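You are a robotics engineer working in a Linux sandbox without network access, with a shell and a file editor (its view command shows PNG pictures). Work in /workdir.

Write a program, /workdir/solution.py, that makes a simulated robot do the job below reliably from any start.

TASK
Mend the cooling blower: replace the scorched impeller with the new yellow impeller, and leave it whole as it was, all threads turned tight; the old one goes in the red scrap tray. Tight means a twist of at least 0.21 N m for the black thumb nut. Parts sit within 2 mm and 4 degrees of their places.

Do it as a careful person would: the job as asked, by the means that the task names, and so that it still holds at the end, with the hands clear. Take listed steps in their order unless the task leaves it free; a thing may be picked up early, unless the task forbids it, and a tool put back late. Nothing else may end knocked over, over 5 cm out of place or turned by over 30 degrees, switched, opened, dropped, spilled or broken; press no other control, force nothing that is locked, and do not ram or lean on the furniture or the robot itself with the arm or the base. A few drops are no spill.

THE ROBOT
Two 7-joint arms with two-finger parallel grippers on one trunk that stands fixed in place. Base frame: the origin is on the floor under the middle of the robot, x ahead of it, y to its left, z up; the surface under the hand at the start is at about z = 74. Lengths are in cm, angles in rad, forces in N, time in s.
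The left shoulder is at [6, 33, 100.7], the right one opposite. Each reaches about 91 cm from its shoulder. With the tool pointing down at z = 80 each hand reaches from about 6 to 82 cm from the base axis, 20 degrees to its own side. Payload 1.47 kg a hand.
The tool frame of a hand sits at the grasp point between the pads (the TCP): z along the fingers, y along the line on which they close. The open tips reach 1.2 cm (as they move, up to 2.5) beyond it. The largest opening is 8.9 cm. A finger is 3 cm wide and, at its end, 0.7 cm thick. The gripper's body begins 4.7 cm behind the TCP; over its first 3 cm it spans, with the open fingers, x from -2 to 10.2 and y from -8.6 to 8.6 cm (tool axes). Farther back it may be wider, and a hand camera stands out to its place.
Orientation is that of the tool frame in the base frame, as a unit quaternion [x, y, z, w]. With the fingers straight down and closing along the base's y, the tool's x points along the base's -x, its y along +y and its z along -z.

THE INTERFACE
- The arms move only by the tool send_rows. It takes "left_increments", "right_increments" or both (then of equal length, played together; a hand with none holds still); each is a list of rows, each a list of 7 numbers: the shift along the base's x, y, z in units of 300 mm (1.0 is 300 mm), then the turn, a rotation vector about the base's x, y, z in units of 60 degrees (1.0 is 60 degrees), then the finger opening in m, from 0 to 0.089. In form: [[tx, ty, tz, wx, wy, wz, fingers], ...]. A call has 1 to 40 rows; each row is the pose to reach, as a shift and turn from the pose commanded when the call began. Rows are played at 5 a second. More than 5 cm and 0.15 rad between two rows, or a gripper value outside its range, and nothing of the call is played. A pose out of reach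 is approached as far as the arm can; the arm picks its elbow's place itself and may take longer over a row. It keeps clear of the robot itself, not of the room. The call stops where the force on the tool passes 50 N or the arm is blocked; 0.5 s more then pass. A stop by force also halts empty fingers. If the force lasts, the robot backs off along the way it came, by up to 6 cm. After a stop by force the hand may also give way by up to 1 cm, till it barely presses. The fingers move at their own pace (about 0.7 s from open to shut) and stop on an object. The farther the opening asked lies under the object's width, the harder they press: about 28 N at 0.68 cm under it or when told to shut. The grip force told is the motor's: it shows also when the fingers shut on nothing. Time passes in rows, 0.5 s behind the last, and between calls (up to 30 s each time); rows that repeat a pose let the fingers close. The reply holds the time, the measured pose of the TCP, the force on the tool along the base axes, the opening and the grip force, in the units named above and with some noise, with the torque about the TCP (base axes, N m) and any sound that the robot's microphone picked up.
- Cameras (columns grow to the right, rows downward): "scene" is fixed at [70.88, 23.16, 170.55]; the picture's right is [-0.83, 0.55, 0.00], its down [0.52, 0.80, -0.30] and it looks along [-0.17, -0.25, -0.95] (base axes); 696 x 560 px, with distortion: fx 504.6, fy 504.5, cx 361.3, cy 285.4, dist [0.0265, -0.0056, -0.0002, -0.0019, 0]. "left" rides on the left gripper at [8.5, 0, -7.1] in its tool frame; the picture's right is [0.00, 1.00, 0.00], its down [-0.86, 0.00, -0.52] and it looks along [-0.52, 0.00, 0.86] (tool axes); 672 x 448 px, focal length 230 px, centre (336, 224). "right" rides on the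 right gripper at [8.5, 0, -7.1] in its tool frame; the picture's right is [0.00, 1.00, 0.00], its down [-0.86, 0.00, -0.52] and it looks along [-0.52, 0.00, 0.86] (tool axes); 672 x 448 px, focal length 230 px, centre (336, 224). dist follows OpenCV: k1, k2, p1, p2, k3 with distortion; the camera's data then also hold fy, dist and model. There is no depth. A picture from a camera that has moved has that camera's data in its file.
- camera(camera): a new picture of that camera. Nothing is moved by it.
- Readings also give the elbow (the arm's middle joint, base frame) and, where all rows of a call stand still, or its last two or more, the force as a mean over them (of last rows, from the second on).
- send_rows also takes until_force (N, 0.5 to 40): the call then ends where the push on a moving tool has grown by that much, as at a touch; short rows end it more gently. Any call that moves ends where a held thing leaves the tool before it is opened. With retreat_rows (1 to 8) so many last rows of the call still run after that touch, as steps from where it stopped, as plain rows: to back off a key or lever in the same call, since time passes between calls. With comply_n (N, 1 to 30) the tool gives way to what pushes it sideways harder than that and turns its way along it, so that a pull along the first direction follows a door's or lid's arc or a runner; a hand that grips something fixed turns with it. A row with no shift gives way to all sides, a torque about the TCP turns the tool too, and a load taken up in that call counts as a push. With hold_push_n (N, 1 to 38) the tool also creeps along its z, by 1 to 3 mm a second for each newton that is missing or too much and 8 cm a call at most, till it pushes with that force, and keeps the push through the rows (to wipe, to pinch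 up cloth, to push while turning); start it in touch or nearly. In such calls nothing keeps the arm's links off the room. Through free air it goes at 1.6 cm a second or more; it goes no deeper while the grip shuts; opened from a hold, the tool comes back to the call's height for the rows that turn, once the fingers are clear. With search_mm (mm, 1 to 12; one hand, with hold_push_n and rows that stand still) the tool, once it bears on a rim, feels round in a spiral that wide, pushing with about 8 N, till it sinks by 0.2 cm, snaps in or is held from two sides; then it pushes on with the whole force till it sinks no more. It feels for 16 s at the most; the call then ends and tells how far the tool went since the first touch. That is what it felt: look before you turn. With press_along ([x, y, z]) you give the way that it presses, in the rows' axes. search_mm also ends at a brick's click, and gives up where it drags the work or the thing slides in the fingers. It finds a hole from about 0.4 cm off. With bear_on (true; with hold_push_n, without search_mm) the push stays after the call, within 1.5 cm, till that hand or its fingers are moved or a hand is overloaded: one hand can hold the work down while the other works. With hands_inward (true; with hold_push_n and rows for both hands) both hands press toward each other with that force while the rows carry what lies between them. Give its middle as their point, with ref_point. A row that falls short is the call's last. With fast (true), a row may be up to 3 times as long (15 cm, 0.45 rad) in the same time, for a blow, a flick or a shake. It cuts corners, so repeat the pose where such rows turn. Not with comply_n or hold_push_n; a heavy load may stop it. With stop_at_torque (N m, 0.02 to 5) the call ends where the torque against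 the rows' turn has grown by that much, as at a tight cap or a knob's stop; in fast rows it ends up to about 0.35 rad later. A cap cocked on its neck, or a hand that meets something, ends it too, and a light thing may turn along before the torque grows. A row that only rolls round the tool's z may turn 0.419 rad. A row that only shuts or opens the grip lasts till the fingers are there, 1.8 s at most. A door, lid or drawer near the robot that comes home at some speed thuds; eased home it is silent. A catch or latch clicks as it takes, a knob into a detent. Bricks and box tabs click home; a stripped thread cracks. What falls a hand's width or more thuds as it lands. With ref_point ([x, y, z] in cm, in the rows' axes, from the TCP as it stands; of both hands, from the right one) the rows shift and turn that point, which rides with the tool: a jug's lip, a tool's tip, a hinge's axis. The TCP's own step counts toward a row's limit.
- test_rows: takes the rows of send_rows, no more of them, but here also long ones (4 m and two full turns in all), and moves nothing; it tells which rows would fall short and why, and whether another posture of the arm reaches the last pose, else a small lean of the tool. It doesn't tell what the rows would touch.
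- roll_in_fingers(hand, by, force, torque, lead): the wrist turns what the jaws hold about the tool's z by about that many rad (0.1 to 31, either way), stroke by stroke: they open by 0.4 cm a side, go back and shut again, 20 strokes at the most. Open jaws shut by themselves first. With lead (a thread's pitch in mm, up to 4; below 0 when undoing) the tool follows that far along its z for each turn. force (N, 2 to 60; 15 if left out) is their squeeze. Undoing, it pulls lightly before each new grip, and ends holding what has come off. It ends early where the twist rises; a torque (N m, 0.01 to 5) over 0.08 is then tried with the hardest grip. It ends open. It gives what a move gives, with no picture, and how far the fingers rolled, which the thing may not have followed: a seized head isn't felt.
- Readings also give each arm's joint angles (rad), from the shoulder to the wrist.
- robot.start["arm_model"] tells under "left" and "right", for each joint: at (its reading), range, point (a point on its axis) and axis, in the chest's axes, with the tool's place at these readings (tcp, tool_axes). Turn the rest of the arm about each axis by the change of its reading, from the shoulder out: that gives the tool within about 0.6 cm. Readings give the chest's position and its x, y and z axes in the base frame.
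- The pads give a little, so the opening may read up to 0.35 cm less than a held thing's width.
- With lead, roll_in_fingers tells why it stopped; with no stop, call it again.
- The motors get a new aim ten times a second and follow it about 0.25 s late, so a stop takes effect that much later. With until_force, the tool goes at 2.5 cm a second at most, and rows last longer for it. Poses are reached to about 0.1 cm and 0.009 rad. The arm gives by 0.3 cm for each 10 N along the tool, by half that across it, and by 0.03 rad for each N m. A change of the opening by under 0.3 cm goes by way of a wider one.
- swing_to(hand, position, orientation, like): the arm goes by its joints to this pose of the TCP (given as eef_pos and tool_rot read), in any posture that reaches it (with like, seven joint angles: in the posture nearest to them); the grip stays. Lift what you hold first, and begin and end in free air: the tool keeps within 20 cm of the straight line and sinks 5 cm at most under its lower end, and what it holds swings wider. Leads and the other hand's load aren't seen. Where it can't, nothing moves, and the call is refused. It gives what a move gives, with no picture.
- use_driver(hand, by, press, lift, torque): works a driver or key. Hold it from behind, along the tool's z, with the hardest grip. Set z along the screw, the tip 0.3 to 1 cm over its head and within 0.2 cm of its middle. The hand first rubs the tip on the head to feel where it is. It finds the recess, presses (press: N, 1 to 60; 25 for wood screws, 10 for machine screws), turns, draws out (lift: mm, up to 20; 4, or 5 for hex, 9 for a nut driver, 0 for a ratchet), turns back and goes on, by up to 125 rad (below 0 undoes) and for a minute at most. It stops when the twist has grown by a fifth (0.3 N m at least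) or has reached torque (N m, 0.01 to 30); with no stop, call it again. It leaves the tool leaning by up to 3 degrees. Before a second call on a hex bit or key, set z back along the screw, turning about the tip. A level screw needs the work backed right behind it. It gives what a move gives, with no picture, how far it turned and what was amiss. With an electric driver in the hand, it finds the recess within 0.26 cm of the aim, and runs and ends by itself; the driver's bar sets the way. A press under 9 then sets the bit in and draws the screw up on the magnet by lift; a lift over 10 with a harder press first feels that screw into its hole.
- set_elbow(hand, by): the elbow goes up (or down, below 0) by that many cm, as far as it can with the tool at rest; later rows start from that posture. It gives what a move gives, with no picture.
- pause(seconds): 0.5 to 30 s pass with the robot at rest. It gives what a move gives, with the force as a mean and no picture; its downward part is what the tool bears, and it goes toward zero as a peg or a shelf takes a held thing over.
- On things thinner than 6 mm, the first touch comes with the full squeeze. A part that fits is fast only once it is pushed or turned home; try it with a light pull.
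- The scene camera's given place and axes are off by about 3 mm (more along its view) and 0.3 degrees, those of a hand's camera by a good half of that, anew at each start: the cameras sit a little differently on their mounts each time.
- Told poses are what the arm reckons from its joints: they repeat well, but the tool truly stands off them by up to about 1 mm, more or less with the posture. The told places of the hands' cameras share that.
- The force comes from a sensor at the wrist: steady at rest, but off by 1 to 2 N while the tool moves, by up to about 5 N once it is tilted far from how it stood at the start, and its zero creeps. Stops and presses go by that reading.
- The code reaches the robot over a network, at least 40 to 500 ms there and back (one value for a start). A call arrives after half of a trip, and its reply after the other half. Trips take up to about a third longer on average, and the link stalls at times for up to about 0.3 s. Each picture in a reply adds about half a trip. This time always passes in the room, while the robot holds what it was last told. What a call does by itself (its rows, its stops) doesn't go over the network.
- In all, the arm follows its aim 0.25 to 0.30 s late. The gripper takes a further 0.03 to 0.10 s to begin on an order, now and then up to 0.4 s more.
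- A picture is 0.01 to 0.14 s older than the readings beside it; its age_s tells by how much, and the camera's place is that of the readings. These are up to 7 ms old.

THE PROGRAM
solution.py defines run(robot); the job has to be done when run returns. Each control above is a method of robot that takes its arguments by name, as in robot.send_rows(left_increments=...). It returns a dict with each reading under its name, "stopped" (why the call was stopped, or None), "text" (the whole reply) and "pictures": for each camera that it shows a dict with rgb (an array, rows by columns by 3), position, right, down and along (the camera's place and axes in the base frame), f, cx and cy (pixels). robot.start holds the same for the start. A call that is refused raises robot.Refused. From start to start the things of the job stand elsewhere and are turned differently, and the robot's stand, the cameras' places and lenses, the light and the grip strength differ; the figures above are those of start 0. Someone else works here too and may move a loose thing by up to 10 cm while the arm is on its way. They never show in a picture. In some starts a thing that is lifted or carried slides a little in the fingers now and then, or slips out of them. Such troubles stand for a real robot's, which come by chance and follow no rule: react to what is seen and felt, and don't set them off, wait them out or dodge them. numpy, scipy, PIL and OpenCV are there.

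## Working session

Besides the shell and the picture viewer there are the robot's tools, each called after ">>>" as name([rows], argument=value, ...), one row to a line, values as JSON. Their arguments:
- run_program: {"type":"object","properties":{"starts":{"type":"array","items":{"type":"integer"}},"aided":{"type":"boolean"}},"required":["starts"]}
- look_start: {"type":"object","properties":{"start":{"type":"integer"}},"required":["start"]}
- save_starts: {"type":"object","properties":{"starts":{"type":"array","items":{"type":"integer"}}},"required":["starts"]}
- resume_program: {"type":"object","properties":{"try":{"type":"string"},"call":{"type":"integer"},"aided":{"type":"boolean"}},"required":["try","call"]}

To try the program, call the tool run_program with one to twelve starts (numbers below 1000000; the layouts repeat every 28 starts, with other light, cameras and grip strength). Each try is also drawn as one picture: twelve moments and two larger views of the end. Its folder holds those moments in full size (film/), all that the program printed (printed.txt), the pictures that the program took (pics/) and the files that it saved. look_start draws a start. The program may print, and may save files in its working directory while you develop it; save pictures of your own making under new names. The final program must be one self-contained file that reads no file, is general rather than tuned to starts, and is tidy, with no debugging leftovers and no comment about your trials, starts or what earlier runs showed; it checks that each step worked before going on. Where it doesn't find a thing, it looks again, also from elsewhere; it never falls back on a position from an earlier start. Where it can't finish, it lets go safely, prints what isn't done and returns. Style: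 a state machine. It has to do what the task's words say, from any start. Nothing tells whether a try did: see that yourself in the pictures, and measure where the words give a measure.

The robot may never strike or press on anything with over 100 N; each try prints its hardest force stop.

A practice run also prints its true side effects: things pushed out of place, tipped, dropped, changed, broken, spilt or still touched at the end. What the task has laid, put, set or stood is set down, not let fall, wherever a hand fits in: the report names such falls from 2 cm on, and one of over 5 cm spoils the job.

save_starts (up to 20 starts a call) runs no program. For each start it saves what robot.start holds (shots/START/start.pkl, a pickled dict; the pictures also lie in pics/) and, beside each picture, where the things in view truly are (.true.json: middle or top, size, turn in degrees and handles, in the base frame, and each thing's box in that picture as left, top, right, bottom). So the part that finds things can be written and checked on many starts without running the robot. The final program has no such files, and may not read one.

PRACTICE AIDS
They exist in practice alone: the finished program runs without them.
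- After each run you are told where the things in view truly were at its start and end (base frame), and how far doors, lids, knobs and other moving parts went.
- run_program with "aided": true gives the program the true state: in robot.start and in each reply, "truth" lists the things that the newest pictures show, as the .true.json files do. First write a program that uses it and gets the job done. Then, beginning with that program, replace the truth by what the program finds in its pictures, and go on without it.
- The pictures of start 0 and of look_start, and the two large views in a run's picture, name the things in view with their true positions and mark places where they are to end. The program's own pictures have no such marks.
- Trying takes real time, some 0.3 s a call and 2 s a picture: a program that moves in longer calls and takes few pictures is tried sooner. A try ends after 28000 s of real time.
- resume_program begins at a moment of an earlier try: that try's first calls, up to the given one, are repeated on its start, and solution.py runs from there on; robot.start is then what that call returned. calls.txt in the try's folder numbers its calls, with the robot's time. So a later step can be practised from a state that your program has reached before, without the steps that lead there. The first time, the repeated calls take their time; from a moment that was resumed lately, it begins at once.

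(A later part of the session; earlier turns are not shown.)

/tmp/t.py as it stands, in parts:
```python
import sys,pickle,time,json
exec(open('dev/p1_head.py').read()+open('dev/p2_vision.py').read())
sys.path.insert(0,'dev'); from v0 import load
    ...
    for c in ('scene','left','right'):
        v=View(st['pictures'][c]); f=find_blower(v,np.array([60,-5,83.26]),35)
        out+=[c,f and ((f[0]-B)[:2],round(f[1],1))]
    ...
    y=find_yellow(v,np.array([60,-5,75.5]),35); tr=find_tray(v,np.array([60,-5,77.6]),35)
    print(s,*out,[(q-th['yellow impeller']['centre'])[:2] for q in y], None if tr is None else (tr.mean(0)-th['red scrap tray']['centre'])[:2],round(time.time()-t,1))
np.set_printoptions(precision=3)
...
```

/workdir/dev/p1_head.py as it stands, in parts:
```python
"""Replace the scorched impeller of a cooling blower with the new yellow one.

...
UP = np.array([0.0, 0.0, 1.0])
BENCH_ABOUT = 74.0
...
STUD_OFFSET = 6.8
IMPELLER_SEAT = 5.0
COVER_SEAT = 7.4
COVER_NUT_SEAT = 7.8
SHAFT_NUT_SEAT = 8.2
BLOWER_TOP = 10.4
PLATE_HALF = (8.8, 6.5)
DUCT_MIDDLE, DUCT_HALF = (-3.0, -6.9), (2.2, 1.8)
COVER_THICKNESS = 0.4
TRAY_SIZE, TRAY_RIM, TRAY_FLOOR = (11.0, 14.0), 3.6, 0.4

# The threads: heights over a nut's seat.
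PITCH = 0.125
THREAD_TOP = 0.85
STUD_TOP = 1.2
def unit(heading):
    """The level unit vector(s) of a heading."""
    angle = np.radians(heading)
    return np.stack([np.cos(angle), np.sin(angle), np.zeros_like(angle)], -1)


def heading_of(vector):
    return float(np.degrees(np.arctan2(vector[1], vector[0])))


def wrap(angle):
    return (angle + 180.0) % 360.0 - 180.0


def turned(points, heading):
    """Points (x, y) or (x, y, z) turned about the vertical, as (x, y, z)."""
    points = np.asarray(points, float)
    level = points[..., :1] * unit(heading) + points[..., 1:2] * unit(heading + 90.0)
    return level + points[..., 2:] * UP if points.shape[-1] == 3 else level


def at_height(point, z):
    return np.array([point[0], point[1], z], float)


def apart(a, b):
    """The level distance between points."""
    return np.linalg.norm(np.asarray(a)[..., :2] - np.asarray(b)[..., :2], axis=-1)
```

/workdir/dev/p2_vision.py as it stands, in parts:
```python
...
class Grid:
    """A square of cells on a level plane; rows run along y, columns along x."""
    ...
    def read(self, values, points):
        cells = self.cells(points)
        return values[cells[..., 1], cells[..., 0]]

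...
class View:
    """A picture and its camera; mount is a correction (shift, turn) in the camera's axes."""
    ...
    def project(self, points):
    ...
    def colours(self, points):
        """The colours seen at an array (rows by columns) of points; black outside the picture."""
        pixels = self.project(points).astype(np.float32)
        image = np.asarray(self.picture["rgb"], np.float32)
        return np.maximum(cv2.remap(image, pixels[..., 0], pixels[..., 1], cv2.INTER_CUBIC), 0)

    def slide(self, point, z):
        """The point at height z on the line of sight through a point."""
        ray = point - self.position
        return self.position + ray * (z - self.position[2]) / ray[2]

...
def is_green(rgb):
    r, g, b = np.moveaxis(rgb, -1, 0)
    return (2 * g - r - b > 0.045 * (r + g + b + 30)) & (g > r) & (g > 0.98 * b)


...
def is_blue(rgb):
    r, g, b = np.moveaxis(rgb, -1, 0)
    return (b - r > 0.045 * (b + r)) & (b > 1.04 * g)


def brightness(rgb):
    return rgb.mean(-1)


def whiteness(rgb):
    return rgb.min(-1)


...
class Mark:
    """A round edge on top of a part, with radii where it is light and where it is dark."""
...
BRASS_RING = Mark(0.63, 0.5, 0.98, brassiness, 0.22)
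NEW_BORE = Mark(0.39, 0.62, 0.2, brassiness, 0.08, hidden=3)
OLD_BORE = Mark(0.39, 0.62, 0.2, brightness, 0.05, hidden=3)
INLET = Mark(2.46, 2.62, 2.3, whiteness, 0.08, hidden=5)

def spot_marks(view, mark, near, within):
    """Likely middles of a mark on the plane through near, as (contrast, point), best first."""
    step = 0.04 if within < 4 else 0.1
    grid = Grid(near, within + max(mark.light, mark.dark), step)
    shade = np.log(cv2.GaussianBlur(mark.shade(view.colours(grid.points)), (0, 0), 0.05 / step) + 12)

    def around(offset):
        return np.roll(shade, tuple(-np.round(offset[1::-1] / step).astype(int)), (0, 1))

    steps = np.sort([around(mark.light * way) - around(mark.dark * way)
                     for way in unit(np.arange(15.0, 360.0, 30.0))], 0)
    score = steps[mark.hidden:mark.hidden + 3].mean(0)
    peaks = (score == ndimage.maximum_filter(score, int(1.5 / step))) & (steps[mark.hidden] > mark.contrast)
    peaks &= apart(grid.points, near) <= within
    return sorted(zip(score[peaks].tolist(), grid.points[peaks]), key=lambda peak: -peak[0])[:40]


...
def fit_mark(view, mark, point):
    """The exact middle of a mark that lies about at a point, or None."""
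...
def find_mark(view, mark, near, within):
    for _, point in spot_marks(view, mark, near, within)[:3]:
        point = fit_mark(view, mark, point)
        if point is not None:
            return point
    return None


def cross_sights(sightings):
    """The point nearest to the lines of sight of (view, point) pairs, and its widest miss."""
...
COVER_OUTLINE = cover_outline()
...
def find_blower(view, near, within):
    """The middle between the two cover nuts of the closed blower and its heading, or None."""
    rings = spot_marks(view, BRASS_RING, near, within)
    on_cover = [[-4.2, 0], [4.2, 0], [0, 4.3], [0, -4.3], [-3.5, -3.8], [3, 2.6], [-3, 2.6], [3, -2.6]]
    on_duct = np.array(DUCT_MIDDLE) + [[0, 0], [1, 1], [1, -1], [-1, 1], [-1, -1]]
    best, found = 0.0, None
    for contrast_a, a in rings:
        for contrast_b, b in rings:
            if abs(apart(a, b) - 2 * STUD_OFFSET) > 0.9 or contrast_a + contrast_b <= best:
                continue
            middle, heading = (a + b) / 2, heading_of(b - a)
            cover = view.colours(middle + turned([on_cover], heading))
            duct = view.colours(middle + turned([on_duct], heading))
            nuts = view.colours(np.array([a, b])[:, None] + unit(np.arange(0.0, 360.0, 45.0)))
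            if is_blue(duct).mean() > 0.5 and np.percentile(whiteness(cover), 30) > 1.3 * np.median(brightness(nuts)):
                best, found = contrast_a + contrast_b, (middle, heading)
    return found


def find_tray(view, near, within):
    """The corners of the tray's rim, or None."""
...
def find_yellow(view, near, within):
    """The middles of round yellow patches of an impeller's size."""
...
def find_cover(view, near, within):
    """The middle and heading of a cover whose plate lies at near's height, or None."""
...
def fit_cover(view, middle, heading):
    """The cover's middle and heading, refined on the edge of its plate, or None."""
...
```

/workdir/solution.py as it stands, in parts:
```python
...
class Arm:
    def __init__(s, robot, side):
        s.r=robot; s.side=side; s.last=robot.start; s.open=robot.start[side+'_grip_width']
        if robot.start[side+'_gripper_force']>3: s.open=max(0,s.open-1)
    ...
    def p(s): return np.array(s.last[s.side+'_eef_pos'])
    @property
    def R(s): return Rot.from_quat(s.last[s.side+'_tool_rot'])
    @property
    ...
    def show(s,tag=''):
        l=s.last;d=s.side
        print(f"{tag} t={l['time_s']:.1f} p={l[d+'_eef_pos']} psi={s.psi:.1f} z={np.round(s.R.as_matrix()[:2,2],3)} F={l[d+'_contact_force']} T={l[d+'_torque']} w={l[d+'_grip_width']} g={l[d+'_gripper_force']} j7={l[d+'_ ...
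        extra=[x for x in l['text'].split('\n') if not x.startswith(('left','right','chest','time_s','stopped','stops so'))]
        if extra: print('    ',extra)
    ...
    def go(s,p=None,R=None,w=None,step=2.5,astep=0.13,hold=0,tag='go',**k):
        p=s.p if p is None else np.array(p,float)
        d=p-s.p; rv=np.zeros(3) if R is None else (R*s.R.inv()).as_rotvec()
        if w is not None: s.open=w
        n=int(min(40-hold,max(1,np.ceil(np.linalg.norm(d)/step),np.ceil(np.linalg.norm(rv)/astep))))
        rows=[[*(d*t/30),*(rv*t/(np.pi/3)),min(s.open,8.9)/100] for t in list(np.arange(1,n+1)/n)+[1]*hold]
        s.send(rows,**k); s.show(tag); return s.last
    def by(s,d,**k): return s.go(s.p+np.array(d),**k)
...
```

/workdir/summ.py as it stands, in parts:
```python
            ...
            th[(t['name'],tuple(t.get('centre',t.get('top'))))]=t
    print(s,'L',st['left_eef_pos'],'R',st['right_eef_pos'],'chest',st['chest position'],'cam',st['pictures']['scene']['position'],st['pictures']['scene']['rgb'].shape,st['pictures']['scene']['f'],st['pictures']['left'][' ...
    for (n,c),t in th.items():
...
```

View /tmp/a.png

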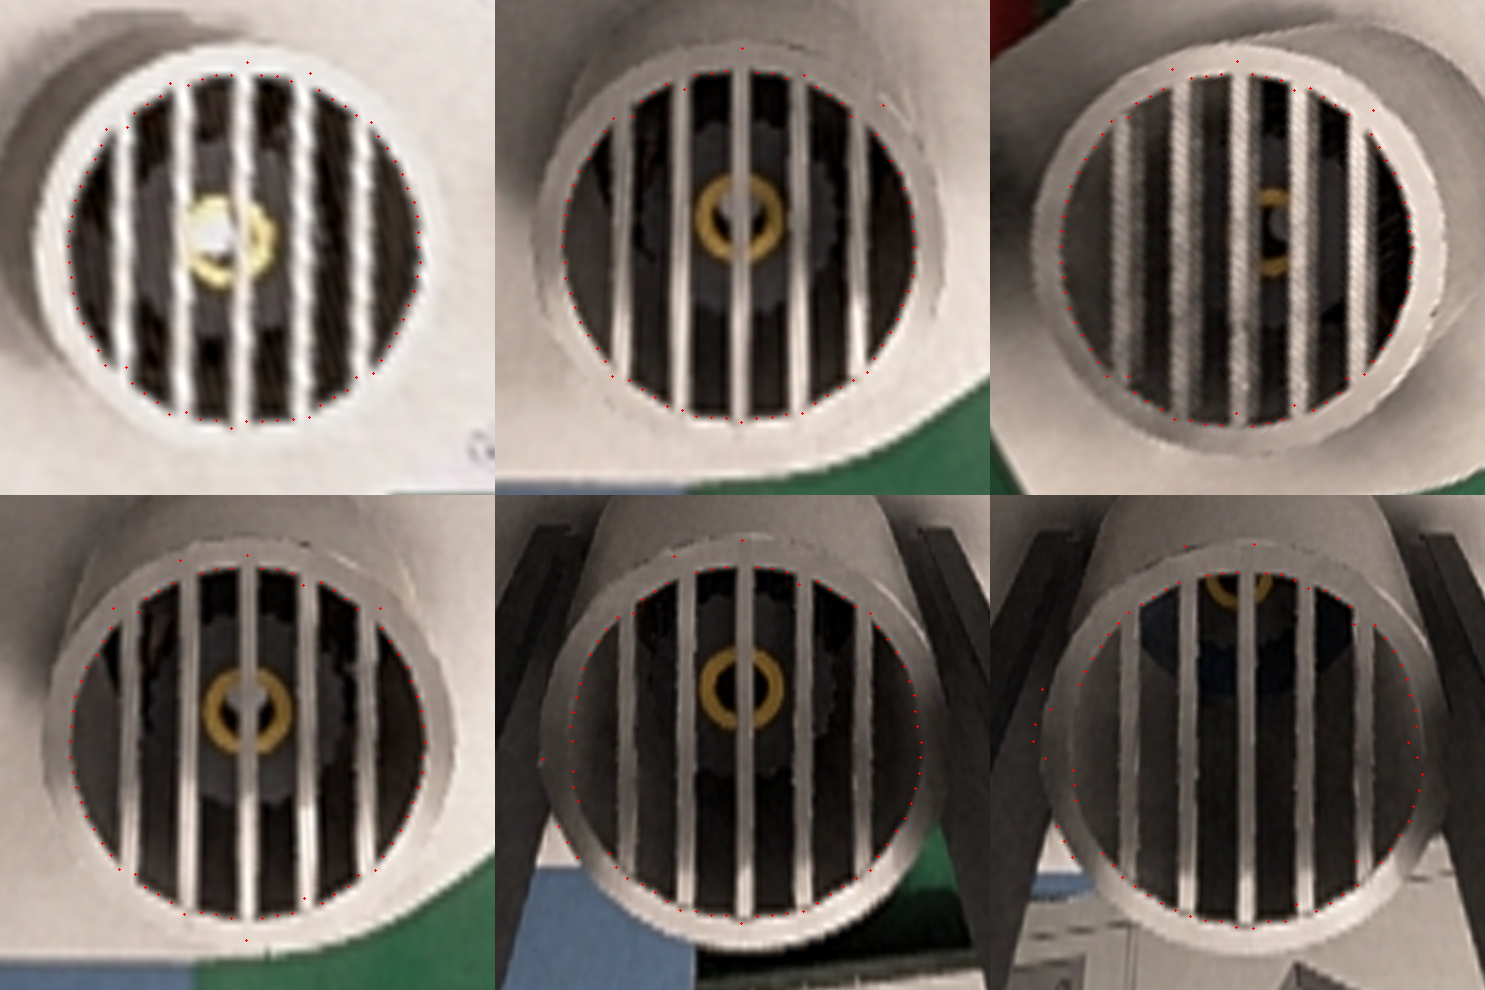

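```bash
cd /workdir; python3 - <<'E'
s=open('dev/p2_vision.py').read()
s=s.replace("INLET = Mark(2.46, 2.62, 2.3, whiteness, 0.08, hidden=5)","INLET = Mark(2.35, 2.55, 2.17, whiteness, 0.08, hidden=5)")
s=s.replace("    score = steps[mark.hidden:mark.hidden + 3].mean(0)\n","    score = steps[:7].mean(0)\n")
s=s.replace("""            cover = view.colours(middle + turned([on_cover], heading))
            duct = view.colours(middle + turned([on_duct], heading))
            nuts = view.colours(np.array([a, b])[:, None] + unit(np.arange(0.0, 360.0, 45.0)))
            if is_blue(duct).mean() > 0.5 and np.percentile(whiteness(cover), 30) > 1.3 * np.median(brightness(nuts)):
""","""            plate = middle - NUT_HEIGHT * UP
            cover = np.median(view.colours(plate + turned([on_cover], heading))[0], 0) + 1
            duct = view.colours(plate + turned([on_duct], heading))
            nuts = view.colours(np.array([a, b])[:, None] + unit(np.arange(0.0, 360.0, 45.0)))
            if is_blue(duct / cover).mean() > 0.5 and whiteness(cover) > 1.5 * np.median(brightness(nuts)):
""")
s=s.replace("(b - r > 0.045 * (b + r)) & (b > 1.04 * g)","(b - r > 0.09 * (b + r)) & (b > 1.08 * g)")
open('dev/p2_vision.py','w').write(s)
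s=open('dev/p1_head.py').read()
s=s.replace("COVER_THICKNESS = 0.4\n","COVER_THICKNESS = 0.4\nNUT_HEIGHT = 1.46\n")
open('dev/p1_head.py','w').write(s)
E
python3 /tmp/t.py 2>&1 | sed 's/array//g; s/np.float64//g' | cut -c1-130 | sed -n '7p;24p;29,50p'; python3 /tmp/t.py | grep -c "scene None"
cat > dev/p3_arm.py <<'E'

# ------------------------------------------------------------------ arms

class Trouble(Exception):
    """A step did not work."""


class Slipped(Trouble):
    """What the hand held has left it."""


@dataclass(frozen=True)
class Pose:
    """The TCP, the heading of the hand's camera side and the lean of the fingers that way."""
    place: np.ndarray
    heading: float
    lean: float = 0.0

    @property
    def axes(self):
        ahead, lean = unit(self.heading), np.radians(self.lean)
        return np.stack([np.cos(lean) * ahead + np.sin(lean) * UP, unit(self.heading - 90.0),
                         np.sin(lean) * ahead - np.cos(lean) * UP], 1)

    def raised(self, by):
        return replace(self, place=self.place + by * UP)

    def at_least(self, z):
        return self.raised(max(z - self.place[2], 0.0))


def tip_length(opening):
    """How far the finger tips reach beyond the TCP."""
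    return float(np.interp(opening, [0.0, 1.5, 2.8, 4.0, 6.0, 7.5, 8.9], [2.44, 2.52, 2.5, 2.42, 2.11, 1.73, 1.22]))


def hand_points(opening):
    """Points on the outside of the fingers and the hand, in tool axes."""
    half, tip = opening / 2, tip_length(opening)
    points = [(x, side * (half + out), z) for x in (-1.5, 0, 1.5) for side in (-1, 1)
              for out, z in ((0, tip), (0.7, tip), (1.2, tip - 2), (2.2, tip - 4.5), (4.2, -4.7))]
    points += [(x, y, -4.7) for x in np.arange(-2, 11, 1.5) for y in np.linspace(-1, 1, 7) * (5.3 if x < 3 else 3)]
    points += [(x, y, -7.7) for x in (-6.5, -4) for y in (-2.2, 0, 2.2)]
    points += [(*(6.0 * way[:2]), z) for way in unit(np.arange(0.0, 360.0, 30.0)) for z in (-12, -16, -20, -25)]
    return np.array(points)


class Arm:
    OPEN = 8.9
    CAMERA = np.array([8.5, 0.0, -7.1])
    MAX_ROLL = 130.0

    def __init__(self, robot, side, rest):
        self.robot, self.side, self.reply = robot, side, robot.start
        model = robot.start["arm_model"][side]
        joints = np.array(model["point"])
        self.shoulder = robot.start["chest position"] + joints[0] @ np.array(robot.start["chest axes"])
        self.span = np.linalg.norm(joints[3] - joints[0]) + np.linalg.norm(joints[4] - joints[3])
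        wrist_to_tcp = model["tcp"] - joints[4]
        self.wrist_back = wrist_to_tcp @ model["tool_axes"][2]
        self.wrist_aside = np.sqrt(wrist_to_tcp @ wrist_to_tcp - self.wrist_back ** 2)
        self.rest = Pose(self.shoulder + rest, heading_of(rest))
        self.mount = np.zeros(6)
        self.opening = self.OPEN
        self.held_width = None

    def reading(self, name):
        return np.array(self.reply[f"{self.side}_{name}"], float)

    @property
    def place(self):
        return self.reading("eef_pos")

    @property
    def axes(self):
        return Rotation.from_quat(self.reading("tool_rot")).as_matrix()

    @property
    def pose(self):
        axes = self.axes
        heading = self.unwrap(heading_of(axes[:, 1]) + 90.0, self.place)
        return Pose(self.place, heading, float(np.degrees(np.arctan2(axes[2, 0], -axes[2, 2]))))

    def bearing(self, place):
        """The heading from the shoulder to a place: there the wrist is mid-range."""
        return heading_of(place - self.shoulder)

    def unwrap(self, heading, place):
        return self.bearing(place) + wrap(heading - self.bearing(place))

    def reaches(self, pose):
        along = pose.axes[:, 2]
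        line = pose.place - self.wrist_back * along - self.shoulder
        aside = np.linalg.norm(line - (line @ along) * along) - self.wrist_aside
        return (20.0 < np.hypot(aside, line @ along) < self.span - 1.0
                and abs(pose.heading - self.bearing(pose.place)) < self.MAX_ROLL)

    def look(self):
        return View(self.robot.camera(camera=self.side)["pictures"][self.side], self.mount)

    def row(self, shift=(0, 0, 0), turn=(0, 0, 0)):
        return [*(np.asarray(shift) / 30.0).tolist(), *(np.degrees(turn) / 60.0).tolist(),
                min(self.opening / 100.0, 0.089)]

    def play(self, rows, **options):
        """Play rows; True if a stop that was asked for ended them."""
        options = {name: value for name, value in options.items() if value is not None}
        self.reply = self.robot.send_rows(**{f"{self.side}_increments": rows}, **options)
        stopped = self.reply["stopped"]
        if self.held_width and self.reading("grip_width") < self.held_width / 2:
            self.held_width = None
            raise Slipped("it slipped out of the fingers")
        if stopped and "asked" not in stopped and "search_mm" not in options:
            raise Trouble(stopped)
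        return bool(stopped)

    def grip(self, opening):
        self.opening = opening
        self.play([self.row()])
        return float(self.reading("grip_width"))

    def release(self, opening):
        self.held_width = None
        self.grip(opening)

    def move(self, goal, pace=3.0):
        """Go straight to a pose through free air."""
        start = self.pose
        swing = np.hypot(goal.heading - start.heading, goal.lean - start.lean)
        count = int(max(np.linalg.norm(goal.place - start.place) / pace, swing / 7.0)) + 1
        path = [Pose(start.place + share * (goal.place - start.place),
                     start.heading + share * (goal.heading - start.heading),
                     start.lean + share * (goal.lean - start.lean)) for share in np.arange(1, count + 1) / count]
        for first in range(0, count, 24):
            place, axes = self.place, self.axes
            self.play([self.row(pose.place - place, Rotation.from_matrix(pose.axes @ axes.T).as_rotvec())
                       for pose in path[first:first + 24]])
        if np.linalg.norm(self.place - goal.place) > 0.8:
            raise Trouble(f"the {self.side} hand fell short of its aim")

    def shift(self, by, pace=1.0, guard=None):
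        """Shift the hand without turning it; True if it met a force of guard newtons first."""
        count = min(int(np.linalg.norm(by) / pace) + 1, 40)
        return self.play([self.row(np.asarray(by) * (k + 1) / count) for k in range(count)], until_force=guard)

    def align(self, target, offset, tolerance=0.03):
        """Nudge a point that rides with the tool onto a target."""
        for _ in range(5):
            miss = target - self.place - self.axes @ offset
            if np.linalg.norm(miss[:2]) < tolerance and abs(miss[2]) < 0.15:
                break
            self.shift(0.8 * miss)

    def turn_rows(self, angle, rise, per_row):
        count = int(abs(angle) / per_row) + 1
        return [self.row(share * rise * UP, share * np.radians(angle) * UP) for share in np.arange(1, count + 1) / count]

    def raise_elbow(self):
        if abs(self.reading("joint angles")[2]) > 0.5:
            self.reply = self.robot.set_elbow(hand=self.side, by=15)

E
cat > dev/p4_bench.py <<'E'

# ------------------------------------------------------------------ parts and bench

@dataclass(frozen=True)
class Kind:
    """A part's shape and how it is held; heights are over its foot."""
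    mark: Mark
    radius: float
    height: float
    width: float        # between the pads
    opening: float      # of the fingers as they come and go
    tips: float         # height of the finger tips
    entry: float        # height over its seat at which it meets its stud
    engaged: float      # and below which it is on that stud


NUT = Kind(BRASS_RING, 1.4, NUT_HEIGHT, 2.8, 4.0, 0.25, STUD_TOP, THREAD_TOP + 0.13)
COVER = Kind(INLET, 8.0, 3.0, 5.6, 7.2, 0.8, STUD_TOP + COVER_THICKNESS, 0.15)
NEW_IMPELLER = Kind(NEW_BORE, 3.4, 3.2, 1.8, 3.4, 2.17, STUD_TOP + 3.2, 0.15)
OLD_IMPELLER = replace(NEW_IMPELLER, mark=OLD_BORE)


@dataclass
class Part:
    name: str
    kind: Kind
    seat: np.ndarray = None     # middle of its foot when it is fitted
    foot: np.ndarray = None     # middle of its foot while it lies loose
    heading: float = 0.0
    fitted: bool = True

    def outline(self, foot, heading):
        if self.kind is COVER:
            return foot + turned(COVER_OUTLINE[::4], heading)
        return foot + self.kind.radius * unit(np.arange(0.0, 360.0, 30.0))


@dataclass(frozen=True)
class Hold:
    """How an arm has a part: its foot in tool axes and its heading less the hand's."""
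    arm: Arm
    lean: float
    offset: np.ndarray
    twist: float = -90.0

    @classmethod
    def of(cls, arm, kind, lean):
        """A leaning hand takes the part nearer to the low corner of its pads."""
        axes = Pose(UP, 0.0, lean).axes
        inward = np.clip(0.2 / np.tan(np.radians(max(lean, 1.0))), 0.3, 1.5)
        return cls(arm, lean, [-1.5, 0.0, tip_length(kind.width)] + np.array([inward, 0.0, -kind.tips]) @ axes)

    def pose(self, foot, heading):
        pose = Pose(foot, self.arm.unwrap(heading, foot), self.lean)
        return replace(pose, place=foot - pose.axes @ self.offset)

    @property
    def foot(self):
        return self.arm.place + self.arm.axes @ self.offset


def rectangle(middle, half):
    return np.array(middle) + np.array(half) * [[1, 1], [-1, 1], [-1, -1], [1, -1]]


class Bench:
    """Where the green mat is bare and how high things stand on it."""

    def __init__(self, views, blower, heading):
        self.grid = grid = Grid(blower, 48.0, 0.4)
        fine = Grid(blower, 48.0, 0.2)
        seen = [is_green(cv2.blur(view.colours(fine.points), (3, 3))[::2, ::2]) for view in views]
        bare = np.any([ndimage.binary_opening(mask, iterations=2) for mask in seen], 0)
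        self.bare = ndimage.binary_closing(bare)
        self.top = grid.inside(grid.points[self.bare])
        self.fixed = np.zeros(bare.shape)
        for outline, height in ((rectangle((0, 0), PLATE_HALF), 0.5), (rectangle(DUCT_MIDDLE, DUCT_HALF), COVER_NUT_SEAT),
                                (COVER_OUTLINE, BLOWER_TOP)):
            self.fixed[grid.inside(blower + turned(outline, heading))] = height
        self.heights = self.room = None

    def furnish(self, tray, others, leaving=None):
        """Enter the tray and other (outline, height) pairs; what is leaving is no obstacle."""
        grid = self.grid
        heights = self.fixed.copy()
        if tray is not None:
            inside = grid.inside(tray)
            heights[inside] = TRAY_RIM
            heights[ndimage.binary_erosion(inside, iterations=2)] = TRAY_FLOOR
        for outline, height in others:
            heights = np.maximum(heights, height * grid.inside(outline))
        bare = self.bare
        if leaving is not None:
            bare = bare | ndimage.binary_dilation(grid.inside(leaving), iterations=2)
        unknown = self.top & ~bare & (heights == 0)
        heights = np.maximum(heights, np.clip(2.2 * grid.step * (ndimage.distance_transform_edt(unknown) - 1), 0, 27))
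        self.heights = ndimage.maximum_filter(heights, 3)
        self.room = grid.step * ndimage.distance_transform_edt(bare & (heights == 0))

    def clearance(self, pose, opening):
        """How far the hand stays above whatever stands under it."""
        points = pose.place + hand_points(opening) @ pose.axes.T
        under = self.grid.read(self.heights, points)
        return float(np.min(np.where(under > 0, points[:, 2] - self.grid.middle[2] - under, 9.0)))

E
cat > dev/p5_job.py <<'E'

# ------------------------------------------------------------------ the job

class State(Enum):
    FIND_BLOWER = auto()
    MEASURE_BLOWER = auto()
    NEXT_PART = auto()
    UNSCREW = auto()
    LIFT_OFF = auto()
    SET_ASIDE = auto()
    SCRAP = auto()
    PICK_UP = auto()
    FIT = auto()
    START_THREAD = auto()
    TIGHTEN = auto()
    INSPECT = auto()
    DONE = auto()
    GIVE_UP = auto()


class Job:
    TIGHT = 0.30            # N m
    STROKE = 210.0          # of an upright hand on a nut
    LEANING_STROKE = 90.0
    LEANS = (0.0, 6.0, 9.0, 12.0, 15.0, 18.0, 22.0, 26.0, 30.0, 34.0, 38.0, 42.0, 46.0, 50.0, 55.0, 60.0)
    SWERVES = (0.0, 20.0, -20.0, 40.0, -40.0, 60.0, -60.0, 80.0, -80.0, 100.0, -100.0, 120.0, -120.0)
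    MAX_TROUBLES = 8        # for one step

    def __init__(self, robot):
        self.robot = robot
        self.right = Arm(robot, "right", rest=np.array([27.0, 6.0, 9.0]))
        self.left = Arm(robot, "left", rest=np.array([27.0, 10.0, 9.0]))
        self.near_nut, self.far_nut = Part("near cover nut", NUT), Part("far cover nut", NUT)
        self.cover, self.shaft_nut = Part("cover", COVER), Part("shaft nut", NUT)
        self.old = Part("scorched impeller", OLD_IMPELLER)
        self.new = Part("yellow impeller", NEW_IMPELLER, fitted=False)
        outside_in = [self.near_nut, self.far_nut, self.cover, self.shaft_nut]
        self.parts = outside_in + [self.old, self.new]
        self.steps = [("remove", part) for part in outside_in + [self.old]]
        self.steps += [("fit", part) for part in [self.new] + outside_in[::-1]]
        self.action = self.part = self.hold = None
        self.blower = self.heading = self.bench = self.tray = None
        self.troubles = 0

    def run(self):
        handlers = {State.FIND_BLOWER: self.find_blower, State.MEASURE_BLOWER: self.measure_blower,
                    State.NEXT_PART: self.next_part, State.UNSCREW: self.unscrew, State.LIFT_OFF: self.lift_off,
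                    State.SET_ASIDE: self.set_aside, State.SCRAP: self.scrap, State.PICK_UP: self.pick_up,
                    State.FIT: self.fit, State.START_THREAD: self.start_thread, State.TIGHTEN: self.tighten,
                    State.INSPECT: self.inspect}
        state = State.FIND_BLOWER
        while state not in (State.DONE, State.GIVE_UP):
            try:
                state = handlers[state]()
            except (Trouble, self.robot.Refused) as trouble:
                state = self.recover(state, trouble)
        self.finish(state)

    def recover(self, state, trouble):
        """The state that follows one that went wrong."""
        print(f"  {state.name}: {trouble}")
        self.troubles += 1
        if isinstance(trouble, Slipped):
            self.part.foot, self.hold = at_height(self.hold.foot, self.blower[2]), None
            state = State.PICK_UP
        return state if self.troubles < self.MAX_TROUBLES else State.GIVE_UP

    def finish(self, state):
        try:
            if self.hold:
                self.set_aside()
            self.withdraw(self.right)
            self.withdraw(self.left)
        except (Trouble, self.robot.Refused) as trouble:
            print(f"The hands are not clear: {trouble}")
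        if state is State.DONE:
            print("The blower is mended.")
        else:
            left = ([(self.action, self.part)] if self.part else []) + self.steps
            print("Not done:", ", ".join(f"{action} the {part.name}" for action, part in left) or "the last check")

    # -------------------------------------------------------------- getting about

    def safe_height(self, hold=None):
        """The TCP's height at which the fingers and their load pass over the blower."""
        hang = -(Pose(UP, 0.0, hold.lean).axes @ hold.offset)[2] if hold else 2.8
        return (BENCH_ABOUT if self.blower is None else self.blower[2]) + BLOWER_TOP + 0.8 + hang

    def withdraw(self, arm):
        if np.linalg.norm(arm.place - arm.rest.place) > 2.0:
            self.rise(arm)
            if arm.place[2] > arm.shoulder[2] and arm.reaches(replace(arm.rest, place=at_height(arm.place, arm.rest.place[2]))):
                arm.move(arm.pose.at_least(arm.rest.place[2]))
            arm.move(arm.rest)

    def rise(self, arm):
        below = self.safe_height(self.hold) - arm.place[2]
        if below > 0.3:
            arm.shift(below * UP, pace=1.5)

    def travel(self, arm, goal):
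        """Up, across and down to a pose, with the other arm out of the way."""
        self.withdraw(self.left if arm is self.right else self.right)
        self.rise(arm)
        above = goal.at_least(self.safe_height(self.hold))
        arm.move(above)
        arm.raise_elbow()
        if above.place[2] > goal.place[2]:
            arm.move(goal, pace=2.0)

    def look_down(self, place, height, arm=None):
        """A view from a height straight over a place, or from as near there as an arm gets."""
        arm = arm or self.nearer_arm(place)
        heading = arm.bearing(place)
        for short in np.arange(0.0, 60.0, 2.0):
            for lean in (12.0, 18.0, 24.0, 30.0):
                pose = Pose(at_height(place, self.blower[2] + height) - short * unit(heading), heading, lean)
                pose = replace(pose, place=pose.place - pose.axes @ Arm.CAMERA).at_least(self.safe_height(self.hold))
                if arm.reaches(pose):
                    if not self.hold:
                        arm.opening = Arm.OPEN if arm.place[2] > self.safe_height() - 0.5 else arm.opening
                    self.travel(arm, pose)
                    return arm.look()
        raise Trouble("no hand gets a view of that place")

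    def nearer_arm(self, place):
        right, left = apart(place, self.right.shoulder), apart(place, self.left.shoulder)
        return self.right if right < max(left + 2.0, 78.0) else self.left

    def survey(self):
        """Look over the whole bench and note the bare mat, the tray and the new impeller."""
        views = [self.look_down(self.blower + turned(offset, self.heading), 42.0, self.right)
                 for offset in ((8.0, 2.0), (-14.0, 8.0))]
        views.append(View(self.robot.camera(camera="scene")["pictures"]["scene"]))
        self.bench = Bench(views, self.blower, self.heading)
        trays = [find_tray(views[k], self.blower + TRAY_RIM * UP, 35.0) for k in (1, 0, 2)]
        self.tray = next((tray for tray in trays if tray is not None), self.tray)
        if not self.new.fitted:
            places = self.yellow_places(views, self.blower, 40.0)
            self.new.foot = places[0] if places else self.new.foot
        return views

    def yellow_places(self, views, near, within):
        """Where yellow impellers stand on the mat; the leaflet's drawings have no mat round them."""
        places = []
        for view in views:
            for middle in find_yellow(view, at_height(near, self.blower[2] + 1.2), within):
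                foot = at_height(middle, self.blower[2])
                around = view.colours((foot + 5.5 * unit(np.arange(0.0, 360.0, 10.0)))[None])
                if is_green(around).mean() > 0.3 and self.bench.grid.read(self.bench.top, foot):
                    places.append(foot)
        return places

    def furnish(self, part, kept=()):
        """Bring the bench's obstacles up to date for handling a part."""
        others = [(other.outline(other.foot, other.heading), other.kind.height)
                  for other in self.parts if other is not part and other.foot is not None]
        leaving = None if part.foot is None else part.outline(part.foot, part.heading)
        self.bench.furnish(self.tray, others + list(kept), leaving)

    # -------------------------------------------------------------- planning

    def stroke(self, hold):
        return self.LEANING_STROKE if hold.lean else self.STROKE

    def fitting_hold(self, part):
        """The most upright hold with which the right hand works on a part at its seat."""
        for lean in self.LEANS:
            hold = Hold.of(self.right, part.kind, lean)
            poses = [hold.pose(part.seat, self.seat_heading(part, hold, end)) for end in (-1, 1)]
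            if all(self.right.reaches(pose.at_least(self.safe_height(hold))) for pose in poses):
                return hold
        raise Trouble(f"the {part.name} is out of reach")

    def seat_heading(self, part, hold, end=0):
        """The hand's heading at a part's seat; for a nut, at one end (-1 or 1) of a stroke."""
        if part.kind is COVER:
            return self.heading - hold.twist
        return self.right.bearing(part.seat) + (end * self.stroke(hold) / 2 if part.kind is NUT else 0.0)

    def clear_pose(self, part, hold, foot, heading=None, margin=0.3):
        """A pose that has a part at a place (and heading) with the hand clear of other things, or None."""
        if heading is None:
            headings = [hold.arm.bearing(foot) + swerve for swerve in self.SWERVES]
        else:
            headings = [heading - hold.twist]
        for pose in (hold.pose(foot, heading) for heading in headings):
            if (hold.arm.reaches(pose) and hold.arm.reaches(pose.at_least(self.safe_height(hold)))
                    and self.bench.clearance(pose, part.kind.opening) > margin):
                return pose
        return None

    def choose_spot(self, part, hold):
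        """A bare place (foot, heading, pose) to stand a part on, from which it can be fitted."""
        kept = []
        if part.kind is NUT and self.action == "remove" and self.cover.fitted:
            foot, heading, _ = self.choose_spot(self.cover, self.fitting_hold(self.cover))
            kept = [(self.cover.outline(foot, heading), COVER.height)]
        self.furnish(part, kept)
        bench, fitting = self.bench, self.fitting_hold(part)
        feet = bench.grid.points[::2, ::2][bench.room[::2, ::2] > min(part.kind.radius, 5.0)]
        least, ample = (2.0, 3.2) if part.kind is NUT else (0.7, 2.0)
        options = []
        for turn in np.arange(-90.0, 91.0, 15.0) if part.kind is COVER else [0.0]:
            room = bench.grid.read(bench.room, part.outline(feet[:, None], self.heading + turn)).min(1)
            cost = apart(feet, part.seat) + 8.0 * np.maximum(ample - room, 0) + abs(turn) / 10.0
            options += [(cost[k], k, self.heading + turn) for k in np.flatnonzero(room > least)]
        for _, k, heading in sorted(options):
            keyed = heading if part.kind is COVER else None
            farther = feet[k] + 0.6 * unit(self.right.bearing(feet[k]))
            if apart(farther, self.right.shoulder) > self.right.span + self.right.wrist_aside + fitting.lean / 2:
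                continue
            pose = self.clear_pose(part, fitting, farther, keyed, 1.0) and self.clear_pose(part, hold, feet[k], keyed, 1.0)
            if pose:
                return feet[k], heading, pose
        raise Trouble(f"there is no room for the {part.name}")

    def choose_grip(self, part):
        """The hold and pose for taking a loose part, and whether that hold will do for fitting it."""
        self.furnish(part)
        fitting = self.fitting_hold(part)
        for margin in (0.3, -0.5, -3.5):
            for hold in (fitting, replace(fitting, twist=90.0)):
                pose = self.clear_pose(part, hold, part.foot, part.heading if part.kind is COVER else None, margin)
                if pose:
                    return hold, pose, True
            for lean in self.LEANS:
                for arm in (self.right, self.left):
                    hold = Hold.of(arm, part.kind, lean)
                    pose = self.clear_pose(part, hold, part.foot, None, margin)
                    if pose:
                        return replace(hold, twist=part.heading - pose.heading), pose, False
        raise Trouble(f"no hand gets at the {part.name}")

    # -------------------------------------------------------------- finding the blower

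    def find_blower(self):
        """Find the blower roughly, then look at it from close by."""
        ahead = at_height(self.right.shoulder / 2 + self.left.shoulder / 2 + 55.0 * unit(0.0), BENCH_ABOUT)
        tops = (COVER_NUT_SEAT + NUT_HEIGHT) * UP
        self.withdraw(self.left)
        self.withdraw(self.right)
        self.blower = ahead
        found = find_blower(View(self.robot.camera(camera="scene")["pictures"]["scene"]), ahead + tops, 35.0)
        guess = found[0] if found else ahead + min(self.troubles, 1) * 14.0 * unit(90.0 * self.troubles)
        found = find_blower(self.look_down(guess, 40.0, self.right), at_height(guess, ahead[2]) + tops, 25.0)
        if not found:
            raise Trouble("the blower is not in view")
        self.blower, self.heading = found[0] - tops, found[1]
        return State.MEASURE_BLOWER

    def measure_blower(self):
        """Place the studs exactly, and true the hand's camera on them."""
        arm, top = self.right, (COVER_NUT_SEAT + NUT_HEIGHT) * UP
        rings = sorted((self.blower + top + end * STUD_OFFSET * unit(self.heading) for end in (-1, 1)),
                       key=lambda ring: apart(ring, arm.shoulder))
        sightings = []
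        for k, swerve, height in ((0, -100.0, 9.0), (0, -10.0, 5.0), (0, 100.0, 5.0), (None, 65.0, 9.0)):
            place = (self.blower + top if k is None else rings[k]) + height * UP
            self.travel(arm, Pose(place, arm.bearing(place) + swerve))
            view = arm.look()
            for index, ring in enumerate(rings):
                point = find_mark(view, BRASS_RING, ring, 2.0)
                if point is not None:
                    sightings.append((index, view.picture, view.project(point)))
        if min(sum(index == k for index, _, _ in sightings) for k in (0, 1)) < 2 or len(sightings) < 6:
            raise Trouble("the cover nuts are not seen clearly")

        def misses(guess):
            pixels = [View(picture, guess[6:]).project(guess[3 * index:3 * index + 3]) - pixel
                      for index, picture, pixel in sightings]
            return np.r_[np.ravel(pixels) / 0.3, guess[6:9] / 0.2, guess[9:] / 0.004, (guess[2] - guess[5]) / 0.02]

        fit = least_squares(misses, np.r_[rings[0], rings[1], arm.mount], loss="soft_l1", x_scale="jac")
        near, far, arm.mount = fit.x[:3], fit.x[3:6], fit.x[6:]
        if abs(apart(near, far) - 2 * STUD_OFFSET) > 0.15:
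            raise Trouble("the cover nuts are not as far apart as the studs")

        arm.opening = 1.5
        self.travel(arm, Pose(near + (tip_length(1.5) + 0.8) * UP, arm.bearing(near)))
        if not arm.shift(-1.6 * UP, pace=0.08, guard=3.0):
            raise Trouble("the cover nut is not felt where it was seen")
        error = arm.place[2] - tip_length(1.5) - near[2]
        arm.shift(0.8 * UP)
        arm.mount[:3] += error * View(sightings[0][1]).axes @ UP
        self.blower = at_height((near + far) / 2, near[2] + error) - top
        self.heading += wrap(2 * (heading_of(far - near) - self.heading)) / 2
        for part, place, height in ((self.near_nut, near, COVER_NUT_SEAT), (self.far_nut, far, COVER_NUT_SEAT),
                                    (self.cover, self.blower, COVER_SEAT), (self.shaft_nut, self.blower, SHAFT_NUT_SEAT),
                                    (self.old, self.blower, IMPELLER_SEAT), (self.new, self.blower, IMPELLER_SEAT)):
            part.seat = at_height(place, self.blower[2] + height)
        dbg("measure", near, far, arm.mount, error, self.blower, self.heading, fit.fun)
        return State.NEXT_PART

    def next_part(self):
        self.troubles = 0
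        if not self.steps:
            self.action = self.part = None
            return State.INSPECT
        self.action, self.part = self.steps.pop(0)
        print(f"{self.action} the {self.part.name}")
        if self.action == "fit":
            return State.PICK_UP
        return State.UNSCREW if self.part.kind is NUT else State.LIFT_OFF

    # -------------------------------------------------------------- taking apart

    def close_on(self, part, hold, foot):
        """From just over a part, bring the fingers down round it and shut them."""
        arm = hold.arm
        arm.align(at_height(foot, hold.foot[2]), hold.offset, 0.05)
        if arm.shift((foot[2] - hold.foot[2]) * UP, pace=0.3, guard=4.0) and hold.foot[2] > foot[2] + 0.3:
            arm.shift(UP)
            raise Trouble(f"the fingers met something over the {part.name}")
        if abs(arm.grip(0.0) - part.kind.width) > 0.35:
            arm.release(part.kind.opening)
            raise Trouble(f"the fingers missed the {part.name}")

    def grip_nut(self, nut, end):
        """Take hold of a nut that is on its stud, at one end of a stroke."""
        arm, hold = self.right, self.fitting_hold(nut)
        self.rise(arm)
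        arm.opening = NUT.opening
        self.travel(arm, hold.pose(nut.seat + 2.6 * UP, self.seat_heading(nut, hold, end)))
        return hold

    def turn_nut(self, hold, angle, rise, per_row=None, **options):
        """Turn the hand about the nut's stud; True if a stop ended the turn."""
        arm = hold.arm
        if hold.lean:
            options["ref_point"] = (arm.axes @ hold.offset).tolist()
        return arm.play(arm.turn_rows(angle, rise, per_row or (8.0 if hold.lean else 23.5)), **options)

    def regrip(self, hold, end, rise, squeeze):
        """Let go of the nut, swing back to an end of the stroke and take it again, rise over its seat."""
        arm, nut = hold.arm, self.part
        back = self.seat_heading(nut, hold, end) - arm.pose.heading
        arm.held_width, arm.opening = None, NUT.opening
        arm.play([arm.row()])
        self.turn_nut(hold, back, 0.0)
        arm.align(nut.seat + rise * UP, hold.offset, 0.1)
        if abs(arm.grip(max(NUT.width - squeeze, 0.0)) - NUT.width) > 0.3:
            arm.release(NUT.opening)
            raise Trouble(f"the fingers missed the {nut.name}")

    def is_threaded(self, arm):
        """Try the held nut with a light pull."""
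        return arm.shift(0.4 * UP, pace=0.08, guard=4.0)

    def unscrew(self):
        nut, arm = self.part, self.right
        self.survey()
        self.choose_spot(nut, self.fitting_hold(nut))
        hold = self.grip_nut(nut, -1)
        ring = find_mark(arm.look(), BRASS_RING, nut.seat + NUT_HEIGHT * UP, 1.0)
        if ring is None:
            raise Trouble(f"the {nut.name} is not on its stud")
        dbg("ring-seat", ring - nut.seat)
        if apart(ring, nut.seat) < 0.15:
            nut.seat[:2] = (nut.seat[:2] + ring[:2]) / 2
        self.close_on(nut, hold, nut.seat)
        stroke = self.stroke(hold)
        lead = PITCH * stroke / 360.0
        self.turn_nut(hold, 15.0, 0.0, per_row=3.0)
        self.turn_nut(hold, stroke - 15.0, lead)
        for rise in np.arange(lead, 1.6 * THREAD_TOP, lead):
            self.regrip(hold, -1, min(rise, THREAD_TOP), 0.6)
            self.turn_nut(hold, stroke, lead)
            if rise + lead > 0.75 * THREAD_TOP and not self.is_threaded(arm):
                return self.carry_off(hold)
        arm.release(NUT.opening)
        raise Trouble(f"the {nut.name} does not come off")

    def lift_off(self):
        part, arm = self.part, self.right
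        hold = self.fitting_hold(part)
        self.survey()
        if part is self.cover:
            self.choose_spot(part, hold)
        arm.opening = part.kind.opening
        self.travel(arm, hold.pose(part.seat + 2.8 * UP, self.seat_heading(part, hold)))
        self.close_on(part, hold, part.seat)
        return self.carry_off(hold)

    def carry_off(self, hold):
        """Draw the gripped part up and off its stud."""
        part, arm = self.part, hold.arm
        if arm.shift((part.seat[2] + part.kind.entry + 0.5 - hold.foot[2]) * UP, pace=0.3, guard=15.0):
            arm.shift((part.seat[2] - hold.foot[2]) * UP, pace=0.2, guard=5.0)
            arm.release(part.kind.opening)
            raise Trouble(f"the {part.name} sticks")
        self.hold, arm.held_width, part.fitted = hold, part.kind.width, False
        return State.SCRAP if part is self.old else State.SET_ASIDE

    def set_down(self, foot, pose):
        """Lower the held part till it stands at a place, and let go."""
        part, hold, arm = self.part, self.hold, self.hold.arm
        self.travel(arm, pose.raised(4.5))
        touched = arm.shift(-3.0 * UP, pace=0.5, guard=4.0) or arm.shift(-2.3 * UP, pace=0.15, guard=3.0)
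        if not touched or hold.foot[2] > foot[2] + 1.2:
            self.rise(arm)
            self.survey()
            raise Trouble(f"the {part.name} found no footing")
        part.foot = at_height(hold.foot, foot[2])
        self.hold = None
        arm.release(part.kind.opening)
        self.rise(arm)

    def set_aside(self):
        foot, self.part.heading, pose = self.choose_spot(self.part, self.hold)
        self.set_down(foot, pose)
        return State.PICK_UP if self.action == "fit" else State.NEXT_PART

    def scrap(self):
        hold, arm = self.hold, self.hold.arm
        if self.tray is None:
            self.survey()
            raise Trouble("the scrap tray is not in view")
        for _ in range(4):
            foot = at_height(self.tray.mean(0), self.blower[2] + TRAY_FLOOR)
            heading = arm.bearing(foot)
            self.travel(arm, hold.pose(foot - 9.0 * unit(heading) + 22.0 * UP, heading))
            self.tray = find_tray(arm.look(), at_height(foot, self.blower[2] + TRAY_RIM), 20.0)
            if self.tray is None:
                raise Trouble("the scrap tray is not where it was")
            if apart(self.tray.mean(0), foot) < 1.0:
                break
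        foot = at_height(self.tray.mean(0), foot[2])
        self.furnish(self.old)
        pose = self.clear_pose(self.old, hold, foot)
        if not pose:
            raise Trouble("the hand does not get into the scrap tray")
        self.set_down(foot, pose)
        return State.NEXT_PART

    # -------------------------------------------------------------- putting together

    def sight(self, part, view, near, within):
        """Where a view shows a loose part, as (foot, heading), or None."""
        top = near + part.kind.height * UP
        if part.kind is COVER:
            found = find_cover(view, near + COVER_THICKNESS * UP, within)
            return found and (at_height(found[0], near[2]), found[1])
        if part is self.new:
            places = self.yellow_places([view], near, within)
        else:
            taken = [view.slide(at_height(other.seat if other.fitted else other.foot, 0) + (
                (other.seat if other.fitted else other.foot)[2] + other.kind.height) * UP, top[2])
                for other in self.parts if other is not part and (other.fitted or other.foot is not None)]
            places = [point for _, point in spot_marks(view, part.kind.mark, top, within)[:12]
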